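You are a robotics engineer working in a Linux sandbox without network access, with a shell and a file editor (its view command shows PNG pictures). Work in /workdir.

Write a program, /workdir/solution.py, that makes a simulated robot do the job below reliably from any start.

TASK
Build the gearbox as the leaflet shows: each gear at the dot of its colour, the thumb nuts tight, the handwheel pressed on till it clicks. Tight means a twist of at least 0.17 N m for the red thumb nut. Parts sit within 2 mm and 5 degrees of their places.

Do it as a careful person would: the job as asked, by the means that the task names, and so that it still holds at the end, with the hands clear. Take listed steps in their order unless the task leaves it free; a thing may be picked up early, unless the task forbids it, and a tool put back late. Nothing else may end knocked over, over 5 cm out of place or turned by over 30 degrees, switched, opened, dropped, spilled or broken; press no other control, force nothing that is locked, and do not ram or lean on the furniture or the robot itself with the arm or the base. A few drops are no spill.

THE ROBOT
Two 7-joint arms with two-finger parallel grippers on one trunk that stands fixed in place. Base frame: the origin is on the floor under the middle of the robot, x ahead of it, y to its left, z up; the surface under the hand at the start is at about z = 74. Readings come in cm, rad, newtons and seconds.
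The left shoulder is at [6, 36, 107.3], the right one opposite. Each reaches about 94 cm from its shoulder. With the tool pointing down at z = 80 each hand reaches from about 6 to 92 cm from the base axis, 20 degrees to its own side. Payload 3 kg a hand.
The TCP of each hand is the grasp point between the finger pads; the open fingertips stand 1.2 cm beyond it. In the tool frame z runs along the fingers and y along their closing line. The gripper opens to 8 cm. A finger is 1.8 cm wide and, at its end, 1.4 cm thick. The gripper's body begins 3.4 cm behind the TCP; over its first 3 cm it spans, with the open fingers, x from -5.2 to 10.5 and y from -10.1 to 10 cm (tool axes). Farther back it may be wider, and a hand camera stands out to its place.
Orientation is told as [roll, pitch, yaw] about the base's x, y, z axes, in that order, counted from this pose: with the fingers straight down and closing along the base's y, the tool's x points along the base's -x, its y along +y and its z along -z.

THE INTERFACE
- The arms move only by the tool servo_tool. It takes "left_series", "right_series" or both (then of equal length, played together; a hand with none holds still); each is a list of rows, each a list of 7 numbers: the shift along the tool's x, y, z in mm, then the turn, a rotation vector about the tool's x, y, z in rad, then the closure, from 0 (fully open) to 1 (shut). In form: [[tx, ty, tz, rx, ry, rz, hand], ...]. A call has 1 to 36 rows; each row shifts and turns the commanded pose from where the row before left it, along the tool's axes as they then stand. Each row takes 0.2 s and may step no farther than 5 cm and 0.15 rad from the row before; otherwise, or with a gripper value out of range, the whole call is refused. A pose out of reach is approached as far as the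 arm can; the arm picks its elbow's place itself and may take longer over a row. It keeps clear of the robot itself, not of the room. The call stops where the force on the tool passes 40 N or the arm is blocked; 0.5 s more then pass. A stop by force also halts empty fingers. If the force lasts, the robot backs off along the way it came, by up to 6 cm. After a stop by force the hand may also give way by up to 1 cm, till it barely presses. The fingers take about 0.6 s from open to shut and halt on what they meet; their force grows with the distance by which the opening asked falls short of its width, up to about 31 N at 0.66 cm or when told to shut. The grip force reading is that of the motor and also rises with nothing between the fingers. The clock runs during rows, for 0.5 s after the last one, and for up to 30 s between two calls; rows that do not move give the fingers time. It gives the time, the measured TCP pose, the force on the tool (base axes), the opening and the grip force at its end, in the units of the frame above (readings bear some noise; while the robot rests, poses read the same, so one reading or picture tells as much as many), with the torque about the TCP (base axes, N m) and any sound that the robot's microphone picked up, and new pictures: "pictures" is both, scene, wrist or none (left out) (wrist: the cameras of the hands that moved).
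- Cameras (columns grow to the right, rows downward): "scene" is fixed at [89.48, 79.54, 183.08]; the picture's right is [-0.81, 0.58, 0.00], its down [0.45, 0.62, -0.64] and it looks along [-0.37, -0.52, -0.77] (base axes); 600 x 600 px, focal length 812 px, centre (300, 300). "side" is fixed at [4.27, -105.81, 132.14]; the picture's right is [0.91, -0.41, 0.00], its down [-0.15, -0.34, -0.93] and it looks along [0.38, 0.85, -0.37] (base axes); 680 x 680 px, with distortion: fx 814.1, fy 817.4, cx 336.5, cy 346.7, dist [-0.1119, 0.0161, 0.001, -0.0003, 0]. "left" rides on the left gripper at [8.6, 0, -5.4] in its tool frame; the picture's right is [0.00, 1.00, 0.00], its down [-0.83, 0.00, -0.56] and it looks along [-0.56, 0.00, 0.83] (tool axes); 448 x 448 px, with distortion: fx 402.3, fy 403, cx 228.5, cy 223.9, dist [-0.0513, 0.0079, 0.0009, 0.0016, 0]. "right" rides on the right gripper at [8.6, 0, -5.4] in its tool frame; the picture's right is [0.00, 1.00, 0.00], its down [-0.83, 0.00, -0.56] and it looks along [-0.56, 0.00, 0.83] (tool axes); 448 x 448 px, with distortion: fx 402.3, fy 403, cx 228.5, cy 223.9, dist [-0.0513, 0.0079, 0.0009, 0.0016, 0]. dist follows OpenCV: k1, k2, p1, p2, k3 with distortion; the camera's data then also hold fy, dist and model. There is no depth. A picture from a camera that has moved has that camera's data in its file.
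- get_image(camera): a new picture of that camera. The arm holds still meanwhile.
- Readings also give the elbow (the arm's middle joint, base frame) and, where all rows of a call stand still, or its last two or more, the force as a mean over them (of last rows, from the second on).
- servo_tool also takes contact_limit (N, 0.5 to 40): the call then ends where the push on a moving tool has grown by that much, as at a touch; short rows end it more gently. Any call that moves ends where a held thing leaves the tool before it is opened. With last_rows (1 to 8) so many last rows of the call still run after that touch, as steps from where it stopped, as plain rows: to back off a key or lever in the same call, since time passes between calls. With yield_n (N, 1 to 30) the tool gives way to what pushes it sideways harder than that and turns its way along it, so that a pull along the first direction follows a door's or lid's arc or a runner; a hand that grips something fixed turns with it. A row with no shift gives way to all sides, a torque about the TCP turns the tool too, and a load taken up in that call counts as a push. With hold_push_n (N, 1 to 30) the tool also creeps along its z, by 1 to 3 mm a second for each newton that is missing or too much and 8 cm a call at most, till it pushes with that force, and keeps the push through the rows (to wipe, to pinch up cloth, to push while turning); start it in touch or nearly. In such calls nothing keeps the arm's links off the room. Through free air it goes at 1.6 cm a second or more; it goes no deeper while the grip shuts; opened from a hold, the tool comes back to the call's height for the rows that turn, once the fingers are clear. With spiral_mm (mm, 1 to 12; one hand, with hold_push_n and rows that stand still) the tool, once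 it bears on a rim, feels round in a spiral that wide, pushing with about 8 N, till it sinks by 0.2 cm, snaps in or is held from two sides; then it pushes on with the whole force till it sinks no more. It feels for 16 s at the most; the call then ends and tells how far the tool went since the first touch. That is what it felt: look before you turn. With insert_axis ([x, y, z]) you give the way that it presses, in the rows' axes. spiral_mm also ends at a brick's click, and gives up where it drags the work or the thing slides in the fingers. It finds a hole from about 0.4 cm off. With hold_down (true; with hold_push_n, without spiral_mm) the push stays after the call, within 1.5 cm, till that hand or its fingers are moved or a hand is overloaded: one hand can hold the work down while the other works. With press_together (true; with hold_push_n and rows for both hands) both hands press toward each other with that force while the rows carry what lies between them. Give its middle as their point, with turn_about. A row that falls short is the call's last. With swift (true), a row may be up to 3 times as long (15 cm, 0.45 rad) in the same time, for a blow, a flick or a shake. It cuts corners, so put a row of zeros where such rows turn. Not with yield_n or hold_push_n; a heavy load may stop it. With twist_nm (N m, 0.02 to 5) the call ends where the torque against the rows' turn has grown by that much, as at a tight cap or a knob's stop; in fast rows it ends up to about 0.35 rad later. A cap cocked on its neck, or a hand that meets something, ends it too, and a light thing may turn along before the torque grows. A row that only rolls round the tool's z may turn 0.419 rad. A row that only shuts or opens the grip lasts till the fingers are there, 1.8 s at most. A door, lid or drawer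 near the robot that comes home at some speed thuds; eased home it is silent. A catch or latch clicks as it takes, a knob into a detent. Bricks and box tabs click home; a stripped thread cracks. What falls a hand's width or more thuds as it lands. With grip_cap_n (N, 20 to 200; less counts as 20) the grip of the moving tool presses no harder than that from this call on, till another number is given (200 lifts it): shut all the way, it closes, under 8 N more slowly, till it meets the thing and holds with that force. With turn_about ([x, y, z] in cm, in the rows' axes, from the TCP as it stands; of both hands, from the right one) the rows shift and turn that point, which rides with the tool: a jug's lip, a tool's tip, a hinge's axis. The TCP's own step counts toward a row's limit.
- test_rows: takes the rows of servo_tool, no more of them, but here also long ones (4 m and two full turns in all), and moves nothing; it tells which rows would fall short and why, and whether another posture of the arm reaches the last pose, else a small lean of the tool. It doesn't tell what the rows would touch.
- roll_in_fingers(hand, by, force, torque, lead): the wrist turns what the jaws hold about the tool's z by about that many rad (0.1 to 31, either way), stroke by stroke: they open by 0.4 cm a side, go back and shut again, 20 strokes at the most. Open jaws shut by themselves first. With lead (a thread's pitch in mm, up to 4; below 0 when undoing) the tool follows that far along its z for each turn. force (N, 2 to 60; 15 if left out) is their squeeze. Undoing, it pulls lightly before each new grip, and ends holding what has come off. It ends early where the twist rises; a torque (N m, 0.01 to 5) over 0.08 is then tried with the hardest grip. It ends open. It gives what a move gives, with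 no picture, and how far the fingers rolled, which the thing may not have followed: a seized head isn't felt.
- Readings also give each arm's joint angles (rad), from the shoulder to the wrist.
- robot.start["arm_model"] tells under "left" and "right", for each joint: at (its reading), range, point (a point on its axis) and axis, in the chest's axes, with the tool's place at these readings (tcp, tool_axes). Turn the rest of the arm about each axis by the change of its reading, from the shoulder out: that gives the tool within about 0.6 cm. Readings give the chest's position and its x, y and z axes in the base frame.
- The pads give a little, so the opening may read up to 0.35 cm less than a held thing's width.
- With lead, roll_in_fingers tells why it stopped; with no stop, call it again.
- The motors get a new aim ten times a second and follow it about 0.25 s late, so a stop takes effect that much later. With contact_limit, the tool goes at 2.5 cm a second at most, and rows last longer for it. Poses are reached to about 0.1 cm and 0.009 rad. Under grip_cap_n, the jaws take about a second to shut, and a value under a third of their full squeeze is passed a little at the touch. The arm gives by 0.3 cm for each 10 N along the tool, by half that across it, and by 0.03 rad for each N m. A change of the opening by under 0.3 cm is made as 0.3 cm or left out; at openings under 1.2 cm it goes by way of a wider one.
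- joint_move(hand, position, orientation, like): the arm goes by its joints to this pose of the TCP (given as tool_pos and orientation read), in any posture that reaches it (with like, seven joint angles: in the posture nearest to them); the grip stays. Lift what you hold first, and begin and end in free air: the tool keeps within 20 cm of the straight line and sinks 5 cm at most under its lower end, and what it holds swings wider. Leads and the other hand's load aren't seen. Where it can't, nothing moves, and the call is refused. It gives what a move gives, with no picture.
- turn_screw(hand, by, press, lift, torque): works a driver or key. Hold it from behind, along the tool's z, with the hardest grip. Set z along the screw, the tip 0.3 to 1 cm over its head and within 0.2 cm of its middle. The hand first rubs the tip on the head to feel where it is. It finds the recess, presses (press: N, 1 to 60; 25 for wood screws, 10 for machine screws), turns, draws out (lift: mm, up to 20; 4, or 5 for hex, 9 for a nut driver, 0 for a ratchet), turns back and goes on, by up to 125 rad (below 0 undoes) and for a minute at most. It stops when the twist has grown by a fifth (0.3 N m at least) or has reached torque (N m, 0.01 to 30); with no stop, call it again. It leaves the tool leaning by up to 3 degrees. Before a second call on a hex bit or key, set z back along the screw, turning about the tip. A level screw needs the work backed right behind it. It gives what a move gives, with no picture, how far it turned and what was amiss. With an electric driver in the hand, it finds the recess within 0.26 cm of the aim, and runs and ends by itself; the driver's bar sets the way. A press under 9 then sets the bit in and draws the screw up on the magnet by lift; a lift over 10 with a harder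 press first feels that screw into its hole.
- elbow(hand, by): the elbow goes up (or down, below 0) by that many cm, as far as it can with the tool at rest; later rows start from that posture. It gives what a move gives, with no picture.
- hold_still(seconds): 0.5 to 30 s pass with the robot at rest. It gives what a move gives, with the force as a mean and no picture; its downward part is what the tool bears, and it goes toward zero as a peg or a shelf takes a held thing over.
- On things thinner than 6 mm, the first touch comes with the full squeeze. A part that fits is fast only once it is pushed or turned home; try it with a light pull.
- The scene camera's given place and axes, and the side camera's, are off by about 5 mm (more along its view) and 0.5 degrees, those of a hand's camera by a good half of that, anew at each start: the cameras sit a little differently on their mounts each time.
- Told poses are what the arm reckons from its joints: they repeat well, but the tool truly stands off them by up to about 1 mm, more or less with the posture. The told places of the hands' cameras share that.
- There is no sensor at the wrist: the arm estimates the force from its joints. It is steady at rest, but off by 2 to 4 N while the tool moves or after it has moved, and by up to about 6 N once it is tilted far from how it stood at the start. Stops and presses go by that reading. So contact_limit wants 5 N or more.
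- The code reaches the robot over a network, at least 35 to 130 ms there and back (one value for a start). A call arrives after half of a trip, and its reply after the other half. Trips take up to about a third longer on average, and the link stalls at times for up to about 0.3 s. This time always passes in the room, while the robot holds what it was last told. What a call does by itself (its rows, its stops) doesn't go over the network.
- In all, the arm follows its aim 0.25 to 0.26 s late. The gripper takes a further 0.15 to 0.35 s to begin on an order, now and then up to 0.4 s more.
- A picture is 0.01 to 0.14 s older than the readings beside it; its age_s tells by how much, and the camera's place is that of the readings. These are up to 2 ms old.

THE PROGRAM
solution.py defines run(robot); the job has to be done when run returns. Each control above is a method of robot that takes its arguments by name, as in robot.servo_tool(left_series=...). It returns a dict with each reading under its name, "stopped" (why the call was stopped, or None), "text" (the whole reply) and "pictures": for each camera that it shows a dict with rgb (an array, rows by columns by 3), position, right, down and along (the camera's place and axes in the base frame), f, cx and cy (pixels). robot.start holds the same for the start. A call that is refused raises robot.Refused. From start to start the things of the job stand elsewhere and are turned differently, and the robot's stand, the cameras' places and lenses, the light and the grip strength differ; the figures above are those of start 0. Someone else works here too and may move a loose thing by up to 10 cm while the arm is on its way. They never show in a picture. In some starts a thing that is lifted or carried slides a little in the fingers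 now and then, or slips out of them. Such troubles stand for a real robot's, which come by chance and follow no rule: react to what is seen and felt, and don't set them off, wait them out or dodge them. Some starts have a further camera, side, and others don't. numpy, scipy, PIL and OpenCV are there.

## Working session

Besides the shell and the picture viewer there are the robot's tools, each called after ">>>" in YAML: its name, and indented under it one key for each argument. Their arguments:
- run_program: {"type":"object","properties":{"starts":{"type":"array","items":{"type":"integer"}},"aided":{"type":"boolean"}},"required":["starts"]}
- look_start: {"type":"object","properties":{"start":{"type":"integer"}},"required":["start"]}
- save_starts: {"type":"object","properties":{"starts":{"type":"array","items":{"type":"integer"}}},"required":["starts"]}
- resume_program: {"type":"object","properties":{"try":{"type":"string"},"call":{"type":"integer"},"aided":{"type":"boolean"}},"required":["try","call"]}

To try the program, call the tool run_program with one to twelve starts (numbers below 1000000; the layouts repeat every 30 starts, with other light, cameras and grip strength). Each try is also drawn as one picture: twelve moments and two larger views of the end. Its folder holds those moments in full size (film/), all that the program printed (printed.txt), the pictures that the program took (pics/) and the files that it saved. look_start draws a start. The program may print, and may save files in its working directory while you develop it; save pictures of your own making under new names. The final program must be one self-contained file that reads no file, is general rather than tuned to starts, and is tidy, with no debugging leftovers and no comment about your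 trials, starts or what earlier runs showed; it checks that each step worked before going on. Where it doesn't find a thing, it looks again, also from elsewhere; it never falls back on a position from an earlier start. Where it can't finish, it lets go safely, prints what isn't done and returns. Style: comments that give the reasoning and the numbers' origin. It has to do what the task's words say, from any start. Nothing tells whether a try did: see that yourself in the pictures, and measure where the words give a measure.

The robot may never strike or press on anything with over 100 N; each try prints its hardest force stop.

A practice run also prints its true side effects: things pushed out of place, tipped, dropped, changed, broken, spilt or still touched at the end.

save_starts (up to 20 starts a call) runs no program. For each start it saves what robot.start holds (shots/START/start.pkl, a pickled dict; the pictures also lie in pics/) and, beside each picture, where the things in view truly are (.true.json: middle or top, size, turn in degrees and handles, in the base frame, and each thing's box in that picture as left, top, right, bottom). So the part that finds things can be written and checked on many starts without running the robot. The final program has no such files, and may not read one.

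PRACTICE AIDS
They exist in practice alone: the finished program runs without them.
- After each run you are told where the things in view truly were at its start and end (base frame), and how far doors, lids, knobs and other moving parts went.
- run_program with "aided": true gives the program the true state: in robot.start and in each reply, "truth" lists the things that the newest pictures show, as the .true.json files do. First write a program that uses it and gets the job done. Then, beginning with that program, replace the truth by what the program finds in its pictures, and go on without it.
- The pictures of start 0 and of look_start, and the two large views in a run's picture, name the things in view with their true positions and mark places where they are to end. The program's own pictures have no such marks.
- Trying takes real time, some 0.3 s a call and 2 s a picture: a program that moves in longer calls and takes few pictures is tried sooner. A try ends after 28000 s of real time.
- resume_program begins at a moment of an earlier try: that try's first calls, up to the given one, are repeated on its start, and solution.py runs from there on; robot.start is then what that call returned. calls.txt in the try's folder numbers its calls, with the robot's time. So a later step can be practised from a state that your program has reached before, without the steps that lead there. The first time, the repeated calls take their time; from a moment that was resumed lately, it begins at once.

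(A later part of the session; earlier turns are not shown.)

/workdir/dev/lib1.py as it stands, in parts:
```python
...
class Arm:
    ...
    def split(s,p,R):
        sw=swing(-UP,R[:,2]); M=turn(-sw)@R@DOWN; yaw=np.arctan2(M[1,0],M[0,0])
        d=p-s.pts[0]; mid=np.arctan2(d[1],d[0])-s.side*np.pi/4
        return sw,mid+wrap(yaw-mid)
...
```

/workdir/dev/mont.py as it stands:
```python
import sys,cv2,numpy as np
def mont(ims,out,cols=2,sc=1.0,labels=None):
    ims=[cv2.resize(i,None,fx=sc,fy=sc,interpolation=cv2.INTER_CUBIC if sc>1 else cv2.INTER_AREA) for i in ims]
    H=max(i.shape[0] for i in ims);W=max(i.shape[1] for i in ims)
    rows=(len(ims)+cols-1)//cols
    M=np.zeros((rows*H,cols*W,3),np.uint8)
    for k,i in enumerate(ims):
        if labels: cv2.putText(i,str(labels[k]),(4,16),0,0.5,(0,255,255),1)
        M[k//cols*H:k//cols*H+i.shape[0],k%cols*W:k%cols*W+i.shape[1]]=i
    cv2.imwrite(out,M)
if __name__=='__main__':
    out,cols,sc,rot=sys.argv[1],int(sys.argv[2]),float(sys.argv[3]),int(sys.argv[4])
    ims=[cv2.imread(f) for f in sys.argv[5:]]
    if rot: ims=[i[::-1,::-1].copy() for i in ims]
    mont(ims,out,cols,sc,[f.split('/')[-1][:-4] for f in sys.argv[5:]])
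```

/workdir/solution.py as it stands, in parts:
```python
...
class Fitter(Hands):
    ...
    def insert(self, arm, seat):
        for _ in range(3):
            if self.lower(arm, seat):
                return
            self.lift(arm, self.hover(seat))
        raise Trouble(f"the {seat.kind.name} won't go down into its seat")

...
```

>>> run_program:
  starts: [132,133,134,135,136,137,138,139,140,141,142,143]

```text
start 132: the program ran to its end; ended at 1691 s after 760 calls; force stops 0; side effects: none; picture: runs/041_start132/film.png
truly, at the start (base frame, cm): gearbox base middle [73.2, -9.5, 77.3], turned -88.0 degrees; orange pinion middle [51.1, 34.8, 76.9], turned -40.0 degrees; yellow double gear middle [83.8, 32.0, 76.4], turned 24.0 degrees; blue output gear middle [77.5, 19.3, 76.4], turned -48.0 degrees; ball bearing middle [59.3, 19.9, 76.4], turned -111.0 degrees; ball bearing middle [57.3, 14.9, 76.4], turned -111.0 degrees; ball bearing middle [55.4, 9.8, 76.4], turned -111.0 degrees; ball bearing middle [54.2, 21.9, 76.4], turned -111.0 degrees; ball bearing middle [52.3, 16.8, 76.4], turned -111.0 degrees; ball bearing middle [50.3, 11.8, 76.4], turned -111.0 degrees; white spacer middle [77.4, -36.8, 75.6], turned -74.0 degrees; white spacer middle [44.0, -23.9, 75.6], turned -157.0 degrees; white spacer middle [44.2, -11.1, 75.6], turned -124.0 degrees; white spacer middle [53.5, -17.9, 77.0], turned 92.0 degrees; teal top plate middle [56.4, -3.3, 75.5], turned -38.0 degrees; red thumb nut middle [62.8, -17.7, 74.7], turned -11.0 degrees
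truly, at the end (base frame, cm): gearbox base middle [72.9, -9.7, 77.3], turned -87.0 degrees; orange pinion middle [72.8, -5.9, 78.5], turned -19.0 degrees; yellow double gear middle [73.0, -9.7, 77.9], turned 48.0 degrees; blue output gear middle [73.2, -13.6, 77.9], turned -80.0 degrees; ball bearing middle [72.8, -5.9, 79.7], turned -125.0 degrees; ball bearing middle [73.0, -9.7, 79.7], turned -139.0 degrees; ball bearing middle [73.1, -13.5, 75.8], turned -85.0 degrees; ball bearing middle [72.7, -5.9, 75.8], turned -152.0 degrees; ball bearing middle [73.2, -13.6, 79.7], turned -139.0 degrees; ball bearing middle [73.0, -9.7, 75.8], turned -103.0 degrees; white spacer middle [69.8, -2.1, 77.5], turned 15.0 degrees; white spacer middle [75.2, -1.8, 77.5], turned -143.0 degrees; white spacer middle [70.6, -17.7, 77.5], turned -138.0 degrees; white spacer middle [76.1, -17.4, 77.5], turned 21.0 degrees; teal top plate middle [73.0, -9.7, 79.4], turned -87.0 degrees; red thumb nut middle [70.6, -17.6, 80.5], turned 49.0 degrees
The gearbox is built.

start 133: the program ran to its end; ended at 1554 s after 656 calls; force stops 1, the hardest at 44 N; side effects: none; picture: runs/041_start133/film.png
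truly, at the start (base frame, cm): gearbox base middle [62.7, 1.2, 77.3], turned -88.0 degrees; orange pinion middle [55.5, 19.0, 76.9], turned -141.0 degrees; yellow double gear middle [67.8, 30.7, 77.1], turned -87.0 degrees; blue output gear middle [73.7, 21.1, 76.3], turned -84.0 degrees; ball bearing middle [57.9, 40.9, 76.4], turned -95.0 degrees; ball bearing middle [57.4, 35.5, 76.4], turned -95.0 degrees; ball bearing middle [56.9, 30.1, 76.4], turned -95.0 degrees; ball bearing middle [52.5, 41.4, 76.4], turned -95.0 degrees; ball bearing middle [52.0, 36.0, 76.4], turned -95.0 degrees; ball bearing middle [51.5, 30.6, 76.4], turned -95.0 degrees; white spacer middle [69.2, -32.7, 75.6], turned -107.0 degrees; white spacer middle [76.3, -35.4, 77.0], turned 138.0 degrees; white spacer middle [49.5, -30.1, 75.6], turned -151.0 degrees; white spacer middle [74.3, -5.9, 75.6], turned -134.0 degrees; teal top plate middle [48.2, 1.1, 75.7], turned -88.0 degrees; red thumb nut middle [68.1, -19.5, 74.7], turned 157.0 degrees
truly, at the end (base frame, cm): gearbox base middle [62.5, 0.7, 77.3], turned -87.0 degrees; orange pinion middle [62.3, 4.5, 78.5], turned -103.0 degrees; yellow double gear middle [62.5, 0.7, 77.9], turned -66.0 degrees; blue output gear middle [62.7, -3.2, 77.9], turned -139.0 degrees; ball bearing middle [62.7, -3.2, 75.8], turned -174.0 degrees; ball bearing middle [62.5, 0.7, 75.8], turned -131.0 degrees; ball bearing middle [62.3, 4.5, 75.8], turned -139.0 degrees; ball bearing middle [62.7, -3.2, 79.7], turned -139.0 degrees; ball bearing middle [62.5, 0.7, 79.7], turned -135.0 degrees; ball bearing middle [62.3, 4.5, 79.7], turned -118.0 degrees; white spacer middle [60.2, -7.2, 77.5], turned -90.0 degrees; white spacer middle [64.7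, 8.6, 77.5], turned 165.0 degrees; white spacer middle [65.6, -7.0, 77.5], turned -95.0 degrees; white spacer middle [59.4, 8.3, 77.5], turned -55.0 degrees; teal top plate middle [62.5, 0.7, 79.4], turned -87.0 degrees; red thumb nut middle [60.2, -7.2, 80.5], turned -115.0 degrees
The gearbox is built.

start 134: the program ran to its end; ended at 1675 s after 733 calls; force stops 0; side effects: none; picture: runs/041_start134/film.png
truly, at the start (base frame, cm): gearbox base middle [57.6, 16.0, 77.3], turned -92.0 degrees; orange pinion middle [37.8, 45.3, 76.9], turned -165.0 degrees; yellow double gear middle [71.6, 42.6, 76.4], turned 178.0 degrees; blue output gear middle [70.4, 32.1, 76.3], turned -34.0 degrees; ball bearing middle [51.5, 48.0, 76.4], turned -105.0 degrees; ball bearing middle [50.2, 42.8, 76.4], turned -105.0 degrees; ball bearing middle [48.8, 37.5, 76.4], turned -105.0 degrees; ball bearing middle [46.3, 49.3, 76.4], turned -105.0 degrees; ball bearing middle [45.0, 44.1, 76.4], turned -105.0 degrees; ball bearing middle [43.6, 38.9, 76.4], turned -105.0 degrees; white spacer middle [47.4, 1.1, 75.6], turned 146.0 degrees; white spacer middle [46.9, -20.3, 75.6], turned -23.0 degrees; white spacer middle [59.7, -29.2, 75.6], turned -8.0 degrees; white spacer middle [42.3, -3.0, 75.6], turned 124.0 degrees; teal top plate middle [42.8, 17.4, 75.7], turned -94.0 degrees; red thumb nut middle [55.7, -0.1, 74.7], turned -71.0 degrees
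truly, at the end (base frame, cm): gearbox base middle [56.7, 16.2, 77.3], turned -93.0 degrees; orange pinion middle [57.0, 20.0, 78.5], turned -171.0 degrees; yellow double gear middle [56.8, 16.2, 77.9], turned 177.0 degrees; blue output gear middle [56.6, 12.3, 77.9], turned -94.0 degrees; ball bearing middle [56.5, 12.3, 75.8], turned 169.0 degrees; ball bearing middle [56.8, 16.2, 75.8], turned -153.0 degrees; ball bearing middle [57.0, 20.0, 75.8], turned -172.0 degrees; ball bearing middle [56.6, 12.3, 79.7], turned -143.0 degrees; ball bearing middle [56.8, 16.2, 79.7], turned -147.0 degrees; ball bearing middle [57.0, 20.1, 79.8], turned -130.0 degrees; white spacer middle [53.6, 8.6, 77.5], turned 124.0 degrees; white spacer middle [59.8, 23.8, 77.5], turned 110.0 degrees; white spacer middle [54.5, 24.1, 77.5], turned 69.0 degrees; white spacer middle [59.0, 8.3, 77.5], turned 152.0 degrees; teal top plate middle [56.8, 16.2, 79.4], turned -93.0 degrees; red thumb nut middle [59.0, 8.3, 80.5], turned -178.0 degrees
Trying again: the bearing is not in its seat.
The gearbox is built.

start 135: the program ran to its end; ended at 1765 s after 812 calls; force stops 0; side effects: none; picture: runs/041_start135/film.png
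truly, at the start (base frame, cm): gearbox base middle [55.0, 3.5, 77.3], turned -4.0 degrees; orange pinion middle [59.9, 19.2, 76.9], turned -83.0 degrees; yellow double gear middle [52.9, 43.2, 76.4], turned 84.0 degrees; blue output gear middle [54.2, 14.8, 76.3], turned 15.0 degrees; ball bearing middle [39.0, 32.9, 76.4], turned -83.0 degrees; ball bearing middle [39.6, 27.5, 76.4], turned -83.0 degrees; ball bearing middle [40.3, 22.2, 76.4], turned -83.0 degrees; ball bearing middle [33.6, 32.2, 76.4], turned -83.0 degrees; ball bearing middle [34.3, 26.9, 76.4], turned -83.0 degrees; ball bearing middle [35.0, 21.5, 76.4], turned -83.0 degrees; white spacer middle [62.1, -23.2, 75.6], turned 13.0 degrees; white spacer middle [50.4, -40.3, 75.6], turned 126.0 degrees; white spacer middle [60.2, -28.4, 75.6], turned 34.0 degrees; white spacer middle [53.4, -30.4, 77.0], turned 32.0 degrees; teal top plate middle [34.6, 6.0, 75.5], turned 81.0 degrees; red thumb nut middle [50.1, -9.4, 74.7], turned 151.0 degrees
truly, at the end (base frame, cm): gearbox base middle [54.8, 3.1, 77.3], turned -3.0 degrees; orange pinion middle [51.0, 3.3, 78.5], turned -135.0 degrees; yellow double gear middle [54.8, 3.1, 77.9], turned 3.0 degrees; blue output gear middle [58.7, 2.8, 77.9], turned -48.0 degrees; ball bearing middle [51.0, 3.3, 75.8], turned -60.0 degrees; ball bearing middle [54.8, 3.1, 75.8], turned -69.0 degrees; ball bearing middle [58.7, 2.8, 75.8], turned -44.0 degrees; ball bearing middle [51.0, 3.3, 79.7], turned -28.0 degrees; ball bearing middle [54.9, 3.1, 79.7], turned -91.0 degrees; ball bearing middle [58.7, 2.9, 79.7], turned -108.0 degrees; white spacer middle [47.2, 6.2, 77.5], turned 115.0 degrees; white spacer middle [46.9, 0.9, 77.5], turned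 153.0 degrees; white spacer middle [62.7, 5.4, 77.5], turned 31.0 degrees; white spacer middle [62.5, -0.1, 77.5], turned -3.0 degrees; teal top plate middle [54.9, 3.1, 79.4], turned -3.0 degrees; red thumb nut middle [62.8, 5.3, 80.5], turned 142.0 degrees
Trying again: the left hand was stopped on its way: it can't rise.
Trying again: lifting the thumb nut: stopped in row 11 (right hand): the held thing left the tool; the commanded pose is now the measured one.
The gearbox is built.

start 136: the program ran to its end; ended at 1514 s after 643 calls; force stops 0; side effects: none; picture: runs/041_start136/film.png
truly, at the start (base frame, cm): gearbox base middle [58.5, 9.4, 77.3], turned -23.0 degrees; orange pinion middle [47.6, 53.8, 76.9], turned 79.0 degrees; yellow double gear middle [66.1, 35.3, 76.4], turned -4.0 degrees; blue output gear middle [56.2, 24.5, 77.1], turned -88.0 degrees; ball bearing middle [46.6, 34.3, 76.4], turned -123.0 degrees; ball bearing middle [43.6, 29.8, 76.4], turned -123.0 degrees; ball bearing middle [40.6, 25.3, 76.4], turned -123.0 degrees; ball bearing middle [42.1, 37.2, 76.4], turned -123.0 degrees; ball bearing middle [39.1, 32.7, 76.4], turned -123.0 degrees; ball bearing middle [36.1, 28.2, 76.4], turned -123.0 degrees; white spacer middle [65.8, -10.6, 75.6], turned -20.0 degrees; white spacer middle [42.3, -4.6, 75.6], turned 161.0 degrees; white spacer middle [33.6, -11.0, 75.6], turned -16.0 degrees; white spacer middle [44.2, -22.9, 75.6], turned -156.0 degrees; teal top plate middle [38.6, 8.1, 75.7], turned -81.0 degrees; red thumb nut middle [52.8, -4.9, 74.7], turned 176.0 degrees
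truly, at the end (base frame, cm): gearbox base middle [58.2, 9.2, 77.3], turned -24.0 degrees; orange pinion middle [54.7, 10.7, 78.5], turned -22.0 degrees; yellow double gear middle [58.3, 9.2, 77.9], turned -107.0 degrees; blue output gear middle [61.8, 7.6, 77.9], turned -110.0 degrees; ball bearing middle [61.8, 7.6, 75.8], turned -118.0 degrees; ball bearing middle [58.2, 9.2, 75.8], turned -138.0 degrees; ball bearing middle [54.7, 10.8, 75.8], turned -105.0 degrees; ball bearing middle [61.8, 7.6, 79.7], turned -144.0 degrees; ball bearing middle [58.3, 9.2, 79.8], turned -156.0 degrees; ball bearing middle [54.8, 10.7, 79.8], turned -127.0 degrees; white spacer middle [50.0, 9.9, 77.5], turned 27.0 degrees; white spacer middle [66.4, 8.5, 77.5], turned -145.0 degrees; white spacer middle [64.3, 3.5, 77.5], turned 17.0 degrees; white spacer middle [52.2, 14.9, 77.5], turned -114.0 degrees; teal top plate middle [58.3, 9.2, 79.4], turned -24.0 degrees; red thumb nut middle [66.4, 8.4, 80.5], turned -117.0 degrees
The gearbox is built.

start 137: the program ran to its end; ended at 1554 s after 673 calls; force stops 0; side effects: none; picture: runs/041_start137/film.png
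truly, at the start (base frame, cm): gearbox base middle [48.8, 3.6, 77.3], turned 82.0 degrees; orange pinion middle [31.3, 18.7, 76.9], turned -123.0 degrees; yellow double gear middle [67.3, 33.8, 76.4], turned -36.0 degrees; blue output gear middle [49.4, 24.7, 77.1], turned -89.0 degrees; ball bearing middle [40.8, 39.2, 76.4], turned -88.0 degrees; ball bearing middle [40.9, 33.8, 76.4], turned -88.0 degrees; ball bearing middle [41.1, 28.4, 76.4], turned -88.0 degrees; ball bearing middle [35.4, 39.1, 76.4], turned -88.0 degrees; ball bearing middle [35.6, 33.7, 76.4], turned -88.0 degrees; ball bearing middle [35.7, 28.3, 76.4], turned -88.0 degrees; white spacer middle [61.4, -14.8, 75.6], turned 84.0 degrees; white spacer middle [61.2, -22.5, 75.6], turned 159.0 degrees; white spacer middle [42.6, -30.2, 75.6], turned 104.0 degrees; white spacer middle [62.7, -9.4, 75.6], turned -24.0 degrees; teal top plate middle [33.6, -0.6, 75.7], turned -94.0 degrees; red thumb nut middle [52.3, -12.2, 75.1], turned -14.0 degrees
truly, at the end (base frame, cm): gearbox base middle [48.1, 3.4, 77.3], turned 84.0 degrees; orange pinion middle [47.7, -0.5, 78.5], turned 135.0 degrees; yellow double gear middle [48.1, 3.4, 77.9], turned -36.0 degrees; blue output gear middle [48.5, 7.2, 77.9], turned -110.0 degrees; ball bearing middle [47.7, -0.5, 75.8], turned -178.0 degrees; ball bearing middle [48.1, 3.3, 75.8], turned -125.0 degrees; ball bearing middle [48.5, 7.2, 75.8], turned -140.0 degrees; ball bearing middle [47.7, -0.5, 79.8], turned -131.0 degrees; ball bearing middle [48.1, 3.3, 79.7], turned -113.0 degrees; ball bearing middle [48.5, 7.2, 79.7], turned -105.0 degrees; white spacer middle [51.6, 10.8, 77.5], turned 110.0 degrees; white spacer middle [46.2, 11.4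, 77.5], turned -167.0 degrees; white spacer middle [50.0, -4.7, 77.5], turned 175.0 degrees; white spacer middle [44.6, -4.2, 77.5], turned 0.0 degrees; teal top plate middle [48.1, 3.3, 79.4], turned -96.0 degrees; red thumb nut middle [51.6, 10.8, 80.5], turned 51.0 degrees
The gearbox is built.

start 138: the program ran to its end; ended at 1633 s after 700 calls; force stops 0; side effects: none; picture: runs/041_start138/film.png
truly, at the start (base frame, cm): gearbox base middle [58.8, 15.1, 77.3], turned 76.0 degrees; orange pinion middle [43.9, 21.8, 76.9], turned -166.0 degrees; yellow double gear middle [62.1, 49.6, 76.4], turned 82.0 degrees; blue output gear middle [61.9, 36.0, 76.4], turned -25.0 degrees; ball bearing middle [43.0, 41.8, 76.4], turned -93.0 degrees; ball bearing middle [42.7, 36.4, 76.4], turned -93.0 degrees; ball bearing middle [42.4, 31.0, 76.4], turned -93.0 degrees; ball bearing middle [37.6, 42.1, 76.4], turned -93.0 degrees; ball bearing middle [37.3, 36.7, 76.4], turned -93.0 degrees; ball bearing middle [37.0, 31.4, 76.4], turned -93.0 degrees; white spacer middle [41.4, 1.7, 75.6], turned 58.0 degrees; white spacer middle [48.5, -28.3, 75.6], turned 108.0 degrees; white spacer middle [60.8, -1.5, 75.6], turned 129.0 degrees; white spacer middle [29.1, -2.7, 75.6], turned 29.0 degrees; teal top plate middle [34.1, 9.6, 75.5], turned -97.0 degrees; red thumb nut middle [48.2, 2.8, 74.7], turned 7.0 degrees
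truly, at the end (base frame, cm): gearbox base middle [57.4, 15.1, 77.3], turned 75.0 degrees; orange pinion middle [56.5, 11.4, 78.5], turned -140.0 degrees; yellow double gear middle [57.4, 15.1, 77.9], turned 65.0 degrees; blue output gear middle [58.4, 18.8, 77.9], turned -60.0 degrees; ball bearing middle [58.4, 18.8, 75.8], turned 174.0 degrees; ball bearing middle [56.4, 11.4, 75.8], turned -178.0 degrees; ball bearing middle [57.4, 15.1, 75.8], turned -125.0 degrees; ball bearing middle [58.4, 18.8, 79.7], turned -114.0 degrees; ball bearing middle [56.5, 11.4, 79.8], turned -121.0 degrees; ball bearing middle [57.4, 15.1, 79.7], turned -71.0 degrees; white spacer middle [56.8, 23.4, 77.5], turned 70.0 degrees; white spacer middle [58.1, 6.9, 77.5], turned 169.0 degrees; white spacer middle [52.9, 8.3, 77.5], turned 31.0 degrees; white spacer middle [62.0, 22.0, 77.5], turned 133.0 degrees; teal top plate middle [57.4, 15.1, 79.4], turned -105.0 degrees; red thumb nut middle [56.8, 23.3, 80.5], turned 108.0 degrees
The gearbox is built.

start 139: the program ran to its end; ended at 1609 s after 675 calls; force stops 0; side effects: none; picture: runs/041_start139/film.png
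truly, at the start (base frame, cm): gearbox base middle [53.2, 11.3, 77.3], turned -91.0 degrees; orange pinion middle [63.3, 13.3, 76.9], turned -8.0 degrees; yellow double gear middle [69.8, 39.4, 76.4], turned -36.0 degrees; blue output gear middle [60.9, 30.5, 76.3], turned -99.0 degrees; ball bearing middle [45.7, 42.9, 76.4], turned -93.0 degrees; ball bearing middle [45.4, 37.5, 76.4], turned -93.0 degrees; ball bearing middle [45.1, 32.2, 76.4], turned -93.0 degrees; ball bearing middle [40.3, 43.3, 76.4], turned -93.0 degrees; ball bearing middle [40.0, 37.9, 76.4], turned -93.0 degrees; ball bearing middle [39.7, 32.5, 76.4], turned -93.0 degrees; white spacer middle [40.5, -14.9, 75.6], turned 108.0 degrees; white spacer middle [68.2, 13.2, 75.6], turned -177.0 degrees; white spacer middle [67.0, -7.5, 75.6], turned 49.0 degrees; white spacer middle [51.6, -5.7, 75.6], turned -140.0 degrees; teal top plate middle [40.3, 4.7, 75.5], turned -98.0 degrees; red thumb nut middle [43.3, -10.6, 74.7], turned 41.0 degrees
truly, at the end (base frame, cm): gearbox base middle [52.6, 11.1, 77.3], turned -90.0 degrees; orange pinion middle [52.7, 15.0, 78.5], turned 29.0 degrees; yellow double gear middle [52.6, 11.1, 77.9], turned -20.0 degrees; blue output gear middle [52.6, 7.2, 77.9], turned -177.0 degrees; ball bearing middle [52.6, 7.2, 75.8], turned -176.0 degrees; ball bearing middle [52.6, 11.1, 75.8], turned -128.0 degrees; ball bearing middle [52.7, 15.0, 75.8], turned -152.0 degrees; ball bearing middle [52.7, 7.2, 79.7], turned -138.0 degrees; ball bearing middle [52.7, 11.1, 79.7], turned -130.0 degrees; ball bearing middle [52.7, 15.0, 79.7], turned -119.0 degrees; white spacer middle [55.3, 3.3, 77.5], turned 143.0 degrees; white spacer middle [55.4,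 18.8, 77.5], turned 74.0 degrees; white spacer middle [49.9, 18.9, 77.5], turned 45.0 degrees; white spacer middle [49.9, 3.3, 77.5], turned 35.0 degrees; teal top plate middle [52.7, 11.1, 79.4], turned -90.0 degrees; red thumb nut middle [55.3, 3.3, 80.5], turned 90.0 degrees
The gearbox is built.

start 140: the program ran to its end; ended at 1665 s after 707 calls; force stops 0; side effects: none; picture: runs/041_start140/film.png
truly, at the start (base frame, cm): gearbox base middle [53.0, 5.5, 77.3], turned -89.0 degrees; orange pinion middle [66.0, 4.4, 76.9], turned 55.0 degrees; yellow double gear middle [57.0, 36.0, 77.1], turned -90.0 degrees; blue output gear middle [72.2, 24.8, 76.4], turned -110.0 degrees; ball bearing middle [47.5, 37.8, 76.4], turned -100.0 degrees; ball bearing middle [46.6, 32.5, 76.4], turned -100.0 degrees; ball bearing middle [45.7, 27.2, 76.4], turned -100.0 degrees; ball bearing middle [42.2, 38.8, 76.4], turned -100.0 degrees; ball bearing middle [41.3, 33.4, 76.4], turned -100.0 degrees; ball bearing middle [40.3, 28.1, 76.4], turned -100.0 degrees; white spacer middle [63.4, -0.6, 75.6], turned 55.0 degrees; white spacer middle [62.6, -22.5, 77.0], turned 70.0 degrees; white spacer middle [52.3, -37.2, 75.6], turned -107.0 degrees; white spacer middle [39.0, -21.6, 75.6], turned -97.0 degrees; teal top plate middle [36.8, 7.5, 75.7], turned -90.0 degrees; red thumb nut middle [52.4, -6.4, 75.1], turned -143.0 degrees
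truly, at the end (base frame, cm): gearbox base middle [52.7, 5.3, 77.3], turned -88.0 degrees; orange pinion middle [52.6, 9.1, 78.5], turned 74.0 degrees; yellow double gear middle [52.7, 5.3, 77.9], turned -80.0 degrees; blue output gear middle [52.9, 1.4, 77.9], turned -147.0 degrees; ball bearing middle [52.9, 1.4, 75.8], turned -173.0 degrees; ball bearing middle [52.7, 5.3, 75.8], turned -136.0 degrees; ball bearing middle [52.6, 9.1, 75.8], turned -142.0 degrees; ball bearing middle [52.9, 1.4, 79.7], turned -152.0 degrees; ball bearing middle [52.8, 5.3, 79.7], turned -129.0 degrees; ball bearing middle [52.6, 9.1, 79.8], turned -110.0 degrees; white spacer middle [49.7, 13.0, 77.5], turned 161.0 degrees; white spacer middle [50.4, -2.6, 77.5], turned 70.0 degrees; white spacer middle [55.7, -2.4, 77.5], turned -28.0 degrees; white spacer middle [55.1, 13.2, 77.5], turned -132.0 degrees; teal top plate middle [52.7, 5.3, 79.4], turned -87.0 degrees; red thumb nut middle [55.1, 13.2, 80.5], turned 90.0 degrees
The gearbox is built.

start 141: the program ran to its end; ended at 2018 s after 904 calls; force stops 1, the hardest at 40 N; side effects: none; picture: runs/041_start141/film.png
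truly, at the start (base frame, cm): gearbox base middle [54.2, 0.9, 77.3], turned -179.0 degrees; orange pinion middle [38.8, 49.9, 76.9], turned 73.0 degrees; yellow double gear middle [59.4, 41.7, 76.4], turned -147.0 degrees; blue output gear middle [62.4, 18.0, 76.4], turned 158.0 degrees; ball bearing middle [36.9, 41.2, 76.4], turned -82.0 degrees; ball bearing middle [37.6, 35.8, 76.4], turned -82.0 degrees; ball bearing middle [38.3, 30.5, 76.4], turned -82.0 degrees; ball bearing middle [31.6, 40.5, 76.4], turned -82.0 degrees; ball bearing middle [32.3, 35.1, 76.4], turned -82.0 degrees; ball bearing middle [33.0, 29.8, 76.4], turned -82.0 degrees; white spacer middle [33.8, -7.3, 75.6], turned -3.0 degrees; white spacer middle [41.4, 9.4, 75.6], turned 119.0 degrees; white spacer middle [44.0, -11.8, 75.6], turned -155.0 degrees; white spacer middle [40.9, -8.8, 75.6], turned 179.0 degrees; teal top plate middle [30.8, 16.1, 75.7], turned -84.0 degrees; red thumb nut middle [54.0, -13.3, 76.1], turned -69.0 degrees
truly, at the end (base frame, cm): gearbox base middle [53.1, 0.5, 77.3], turned -179.0 degrees; orange pinion middle [57.0, 0.6, 78.5], turned -15.0 degrees; yellow double gear middle [53.2, 0.5, 77.9], turned 133.0 degrees; blue output gear middle [49.3, 0.4, 77.9], turned 121.0 degrees; ball bearing middle [57.0, 0.6, 75.8], turned 161.0 degrees; ball bearing middle [53.2, 0.5, 75.8], turned -91.0 degrees; ball bearing middle [49.3, 0.4, 75.8], turned -35.0 degrees; ball bearing middle [53.2, 0.4, 79.7], turned -109.0 degrees; ball bearing middle [57.0, 0.6, 79.7], turned -101.0 degrees; ball bearing middle [49.3, 0.4, 79.7], turned -93.0 degrees; white spacer middle [45.5, -2.4, 77.5], turned -48.0 degrees; white spacer middle [61.0, -2.0, 77.5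], turned 135.0 degrees; white spacer middle [60.9, 3.4, 77.5], turned -40.0 degrees; white spacer middle [45.3, 3.0, 77.5], turned -151.0 degrees; teal top plate middle [53.2, 0.5, 79.4], turned -179.0 degrees; red thumb nut middle [45.4, -2.4, 80.5], turned -15.0 degrees
Trying again: the thumb nut won't go down into its seat.
Trying again: the left hand was stopped on its way: stopped (left hand): the held thing left the tool; the commanded pose is now the measured one.
The gearbox is built.

start 142: the program ran to its end; ended at 1739 s after 773 calls; force stops 0; side effects: none; picture: runs/041_start142/film.png
truly, at the start (base frame, cm): gearbox base middle [56.9, 12.4, 77.3], turned -90.0 degrees; orange pinion middle [41.4, 46.2, 76.9], turned 92.0 degrees; yellow double gear middle [71.8, 37.1, 76.0], turned 44.0 degrees; blue output gear middle [74.2, 22.5, 76.4], turned 23.0 degrees; ball bearing middle [50.5, 40.7, 76.4], turned -91.0 degrees; ball bearing middle [50.4, 35.3, 76.4], turned -91.0 degrees; ball bearing middle [50.3, 29.9, 76.4], turned -91.0 degrees; ball bearing middle [45.1, 40.9, 76.4], turned -91.0 degrees; ball bearing middle [45.0, 35.5, 76.4], turned -91.0 degrees; ball bearing middle [44.9, 30.1, 76.4], turned -91.0 degrees; white spacer middle [78.1, -14.8, 77.0], turned -1.0 degrees; white spacer middle [67.5, 12.2, 75.6], turned -86.0 degrees; white spacer middle [70.3, -32.4, 75.6], turned -92.0 degrees; white spacer middle [57.8, -35.4, 75.6], turned 110.0 degrees; teal top plate middle [40.1, 13.6, 75.4], turned 92.0 degrees; red thumb nut middle [50.7, -7.3, 74.7], turned 1.0 degrees
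truly, at the end (base frame, cm): gearbox base middle [56.3, 12.3, 77.3], turned -88.0 degrees; orange pinion middle [56.2, 16.2, 78.5], turned 91.0 degrees; yellow double gear middle [56.3, 12.3, 77.9], turned 25.0 degrees; blue output gear middle [56.5, 8.4, 77.9], turned -3.0 degrees; ball bearing middle [56.2, 16.2, 79.7], turned -104.0 degrees; ball bearing middle [56.5, 8.4, 75.8], turned -162.0 degrees; ball bearing middle [56.3, 12.3, 75.8], turned -119.0 degrees; ball bearing middle [56.2, 16.1, 75.8], turned -150.0 degrees; ball bearing middle [56.3, 12.3, 79.7], turned -117.0 degrees; ball bearing middle [56.5, 8.5, 79.7], turned -100.0 degrees; white spacer middle [53.2, 20.0, 77.5], turned 88.0 degrees; white spacer middle [58.6, 20.2, 77.5], turned -39.0 degrees; white spacer middle [53.9, 4.4, 77.5], turned -47.0 degrees; white spacer middle [59.3, 4.6, 77.5], turned -178.0 degrees; teal top plate middle [56.3, 12.3, 79.4], turned 92.0 degrees; red thumb nut middle [53.3, 20.0, 80.5], turned 56.0 degrees
Trying again: the bearing has moved.
The gearbox is built.

start 143: the program ran to its end; ended at 1724 s after 765 calls; force stops 0; side effects: none; picture: runs/041_start143/film.png
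truly, at the start (base frame, cm): gearbox base middle [52.3, 13.5, 77.3], turned -94.0 degrees; orange pinion middle [54.6, 56.6, 76.9], turned 125.0 degrees; yellow double gear middle [68.3, 42.3, 76.4], turned 172.0 degrees; blue output gear middle [61.7, 33.5, 76.4], turned -30.0 degrees; ball bearing middle [42.0, 45.6, 76.4], turned -104.0 degrees; ball bearing middle [40.6, 40.4, 76.4], turned -104.0 degrees; ball bearing middle [39.3, 35.2, 76.4], turned -104.0 degrees; ball bearing middle [36.7, 47.0, 76.4], turned -104.0 degrees; ball bearing middle [35.4, 41.7, 76.4], turned -104.0 degrees; ball bearing middle [34.0, 36.5, 76.4], turned -104.0 degrees; white spacer middle [38.0, -12.6, 75.6], turned -30.0 degrees; white spacer middle [32.8, -12.7, 75.6], turned -157.0 degrees; white spacer middle [61.1, -8.6, 75.6], turned 120.0 degrees; white spacer middle [39.7, 12.8, 75.6], turned -41.0 degrees; teal top plate middle [30.6, 17.6, 75.7], turned -89.0 degrees; red thumb nut middle [39.3, 2.2, 74.7], turned -84.0 degrees
truly, at the end (base frame, cm): gearbox base middle [51.6, 13.5, 77.3], turned -94.0 degrees; orange pinion middle [51.9, 17.3, 78.5], turned 102.0 degrees; yellow double gear middle [51.6, 13.4, 77.9], turned 175.0 degrees; blue output gear middle [51.3, 9.6, 77.9], turned -65.0 degrees; ball bearing middle [51.3, 9.6, 75.8], turned 170.0 degrees; ball bearing middle [51.6, 13.4, 75.8], turned -163.0 degrees; ball bearing middle [51.9, 17.3, 75.8], turned 180.0 degrees; ball bearing middle [51.3, 9.6, 79.7], turned -155.0 degrees; ball bearing middle [51.6, 13.4, 79.7], turned -146.0 degrees; ball bearing middle [51.9, 17.3, 79.8], turned -76.0 degrees; white spacer middle [48.3, 5.9, 77.5], turned -60.0 degrees; white spacer middle [53.7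, 5.5, 77.5], turned -119.0 degrees; white spacer middle [49.5, 21.4, 77.5], turned 99.0 degrees; white spacer middle [54.9, 21.0, 77.5], turned -59.0 degrees; teal top plate middle [51.6, 13.4, 79.4], turned -95.0 degrees; red thumb nut middle [53.7, 5.5, 80.5], turned -13.0 degrees
Trying again: the handwheel is not where it was seen.
The gearbox is built.
```

```bash
cd /workdir; cmp solution.py v/final_040.py && echo same; cat > dev/ends.py <<'E'
import sys,glob,cv2,numpy as np; sys.path.insert(0,'dev')
from mont import mont
W=[];L=[]
for r in sorted(glob.glob(f'runs/{sys.argv[1]}_start*')):
    p=sorted(glob.glob(r+'/pics/*.png'),key=lambda f:int(f.split('/')[-1].split('_')[0]))[-1]
    W.append(cv2.imread(p)); L.append(r[-3:])
mont(W,'v/a.png',4 if len(W)>6 else 3,0.8,L)
E
python dev/ends.py 041
```

```text
same
```

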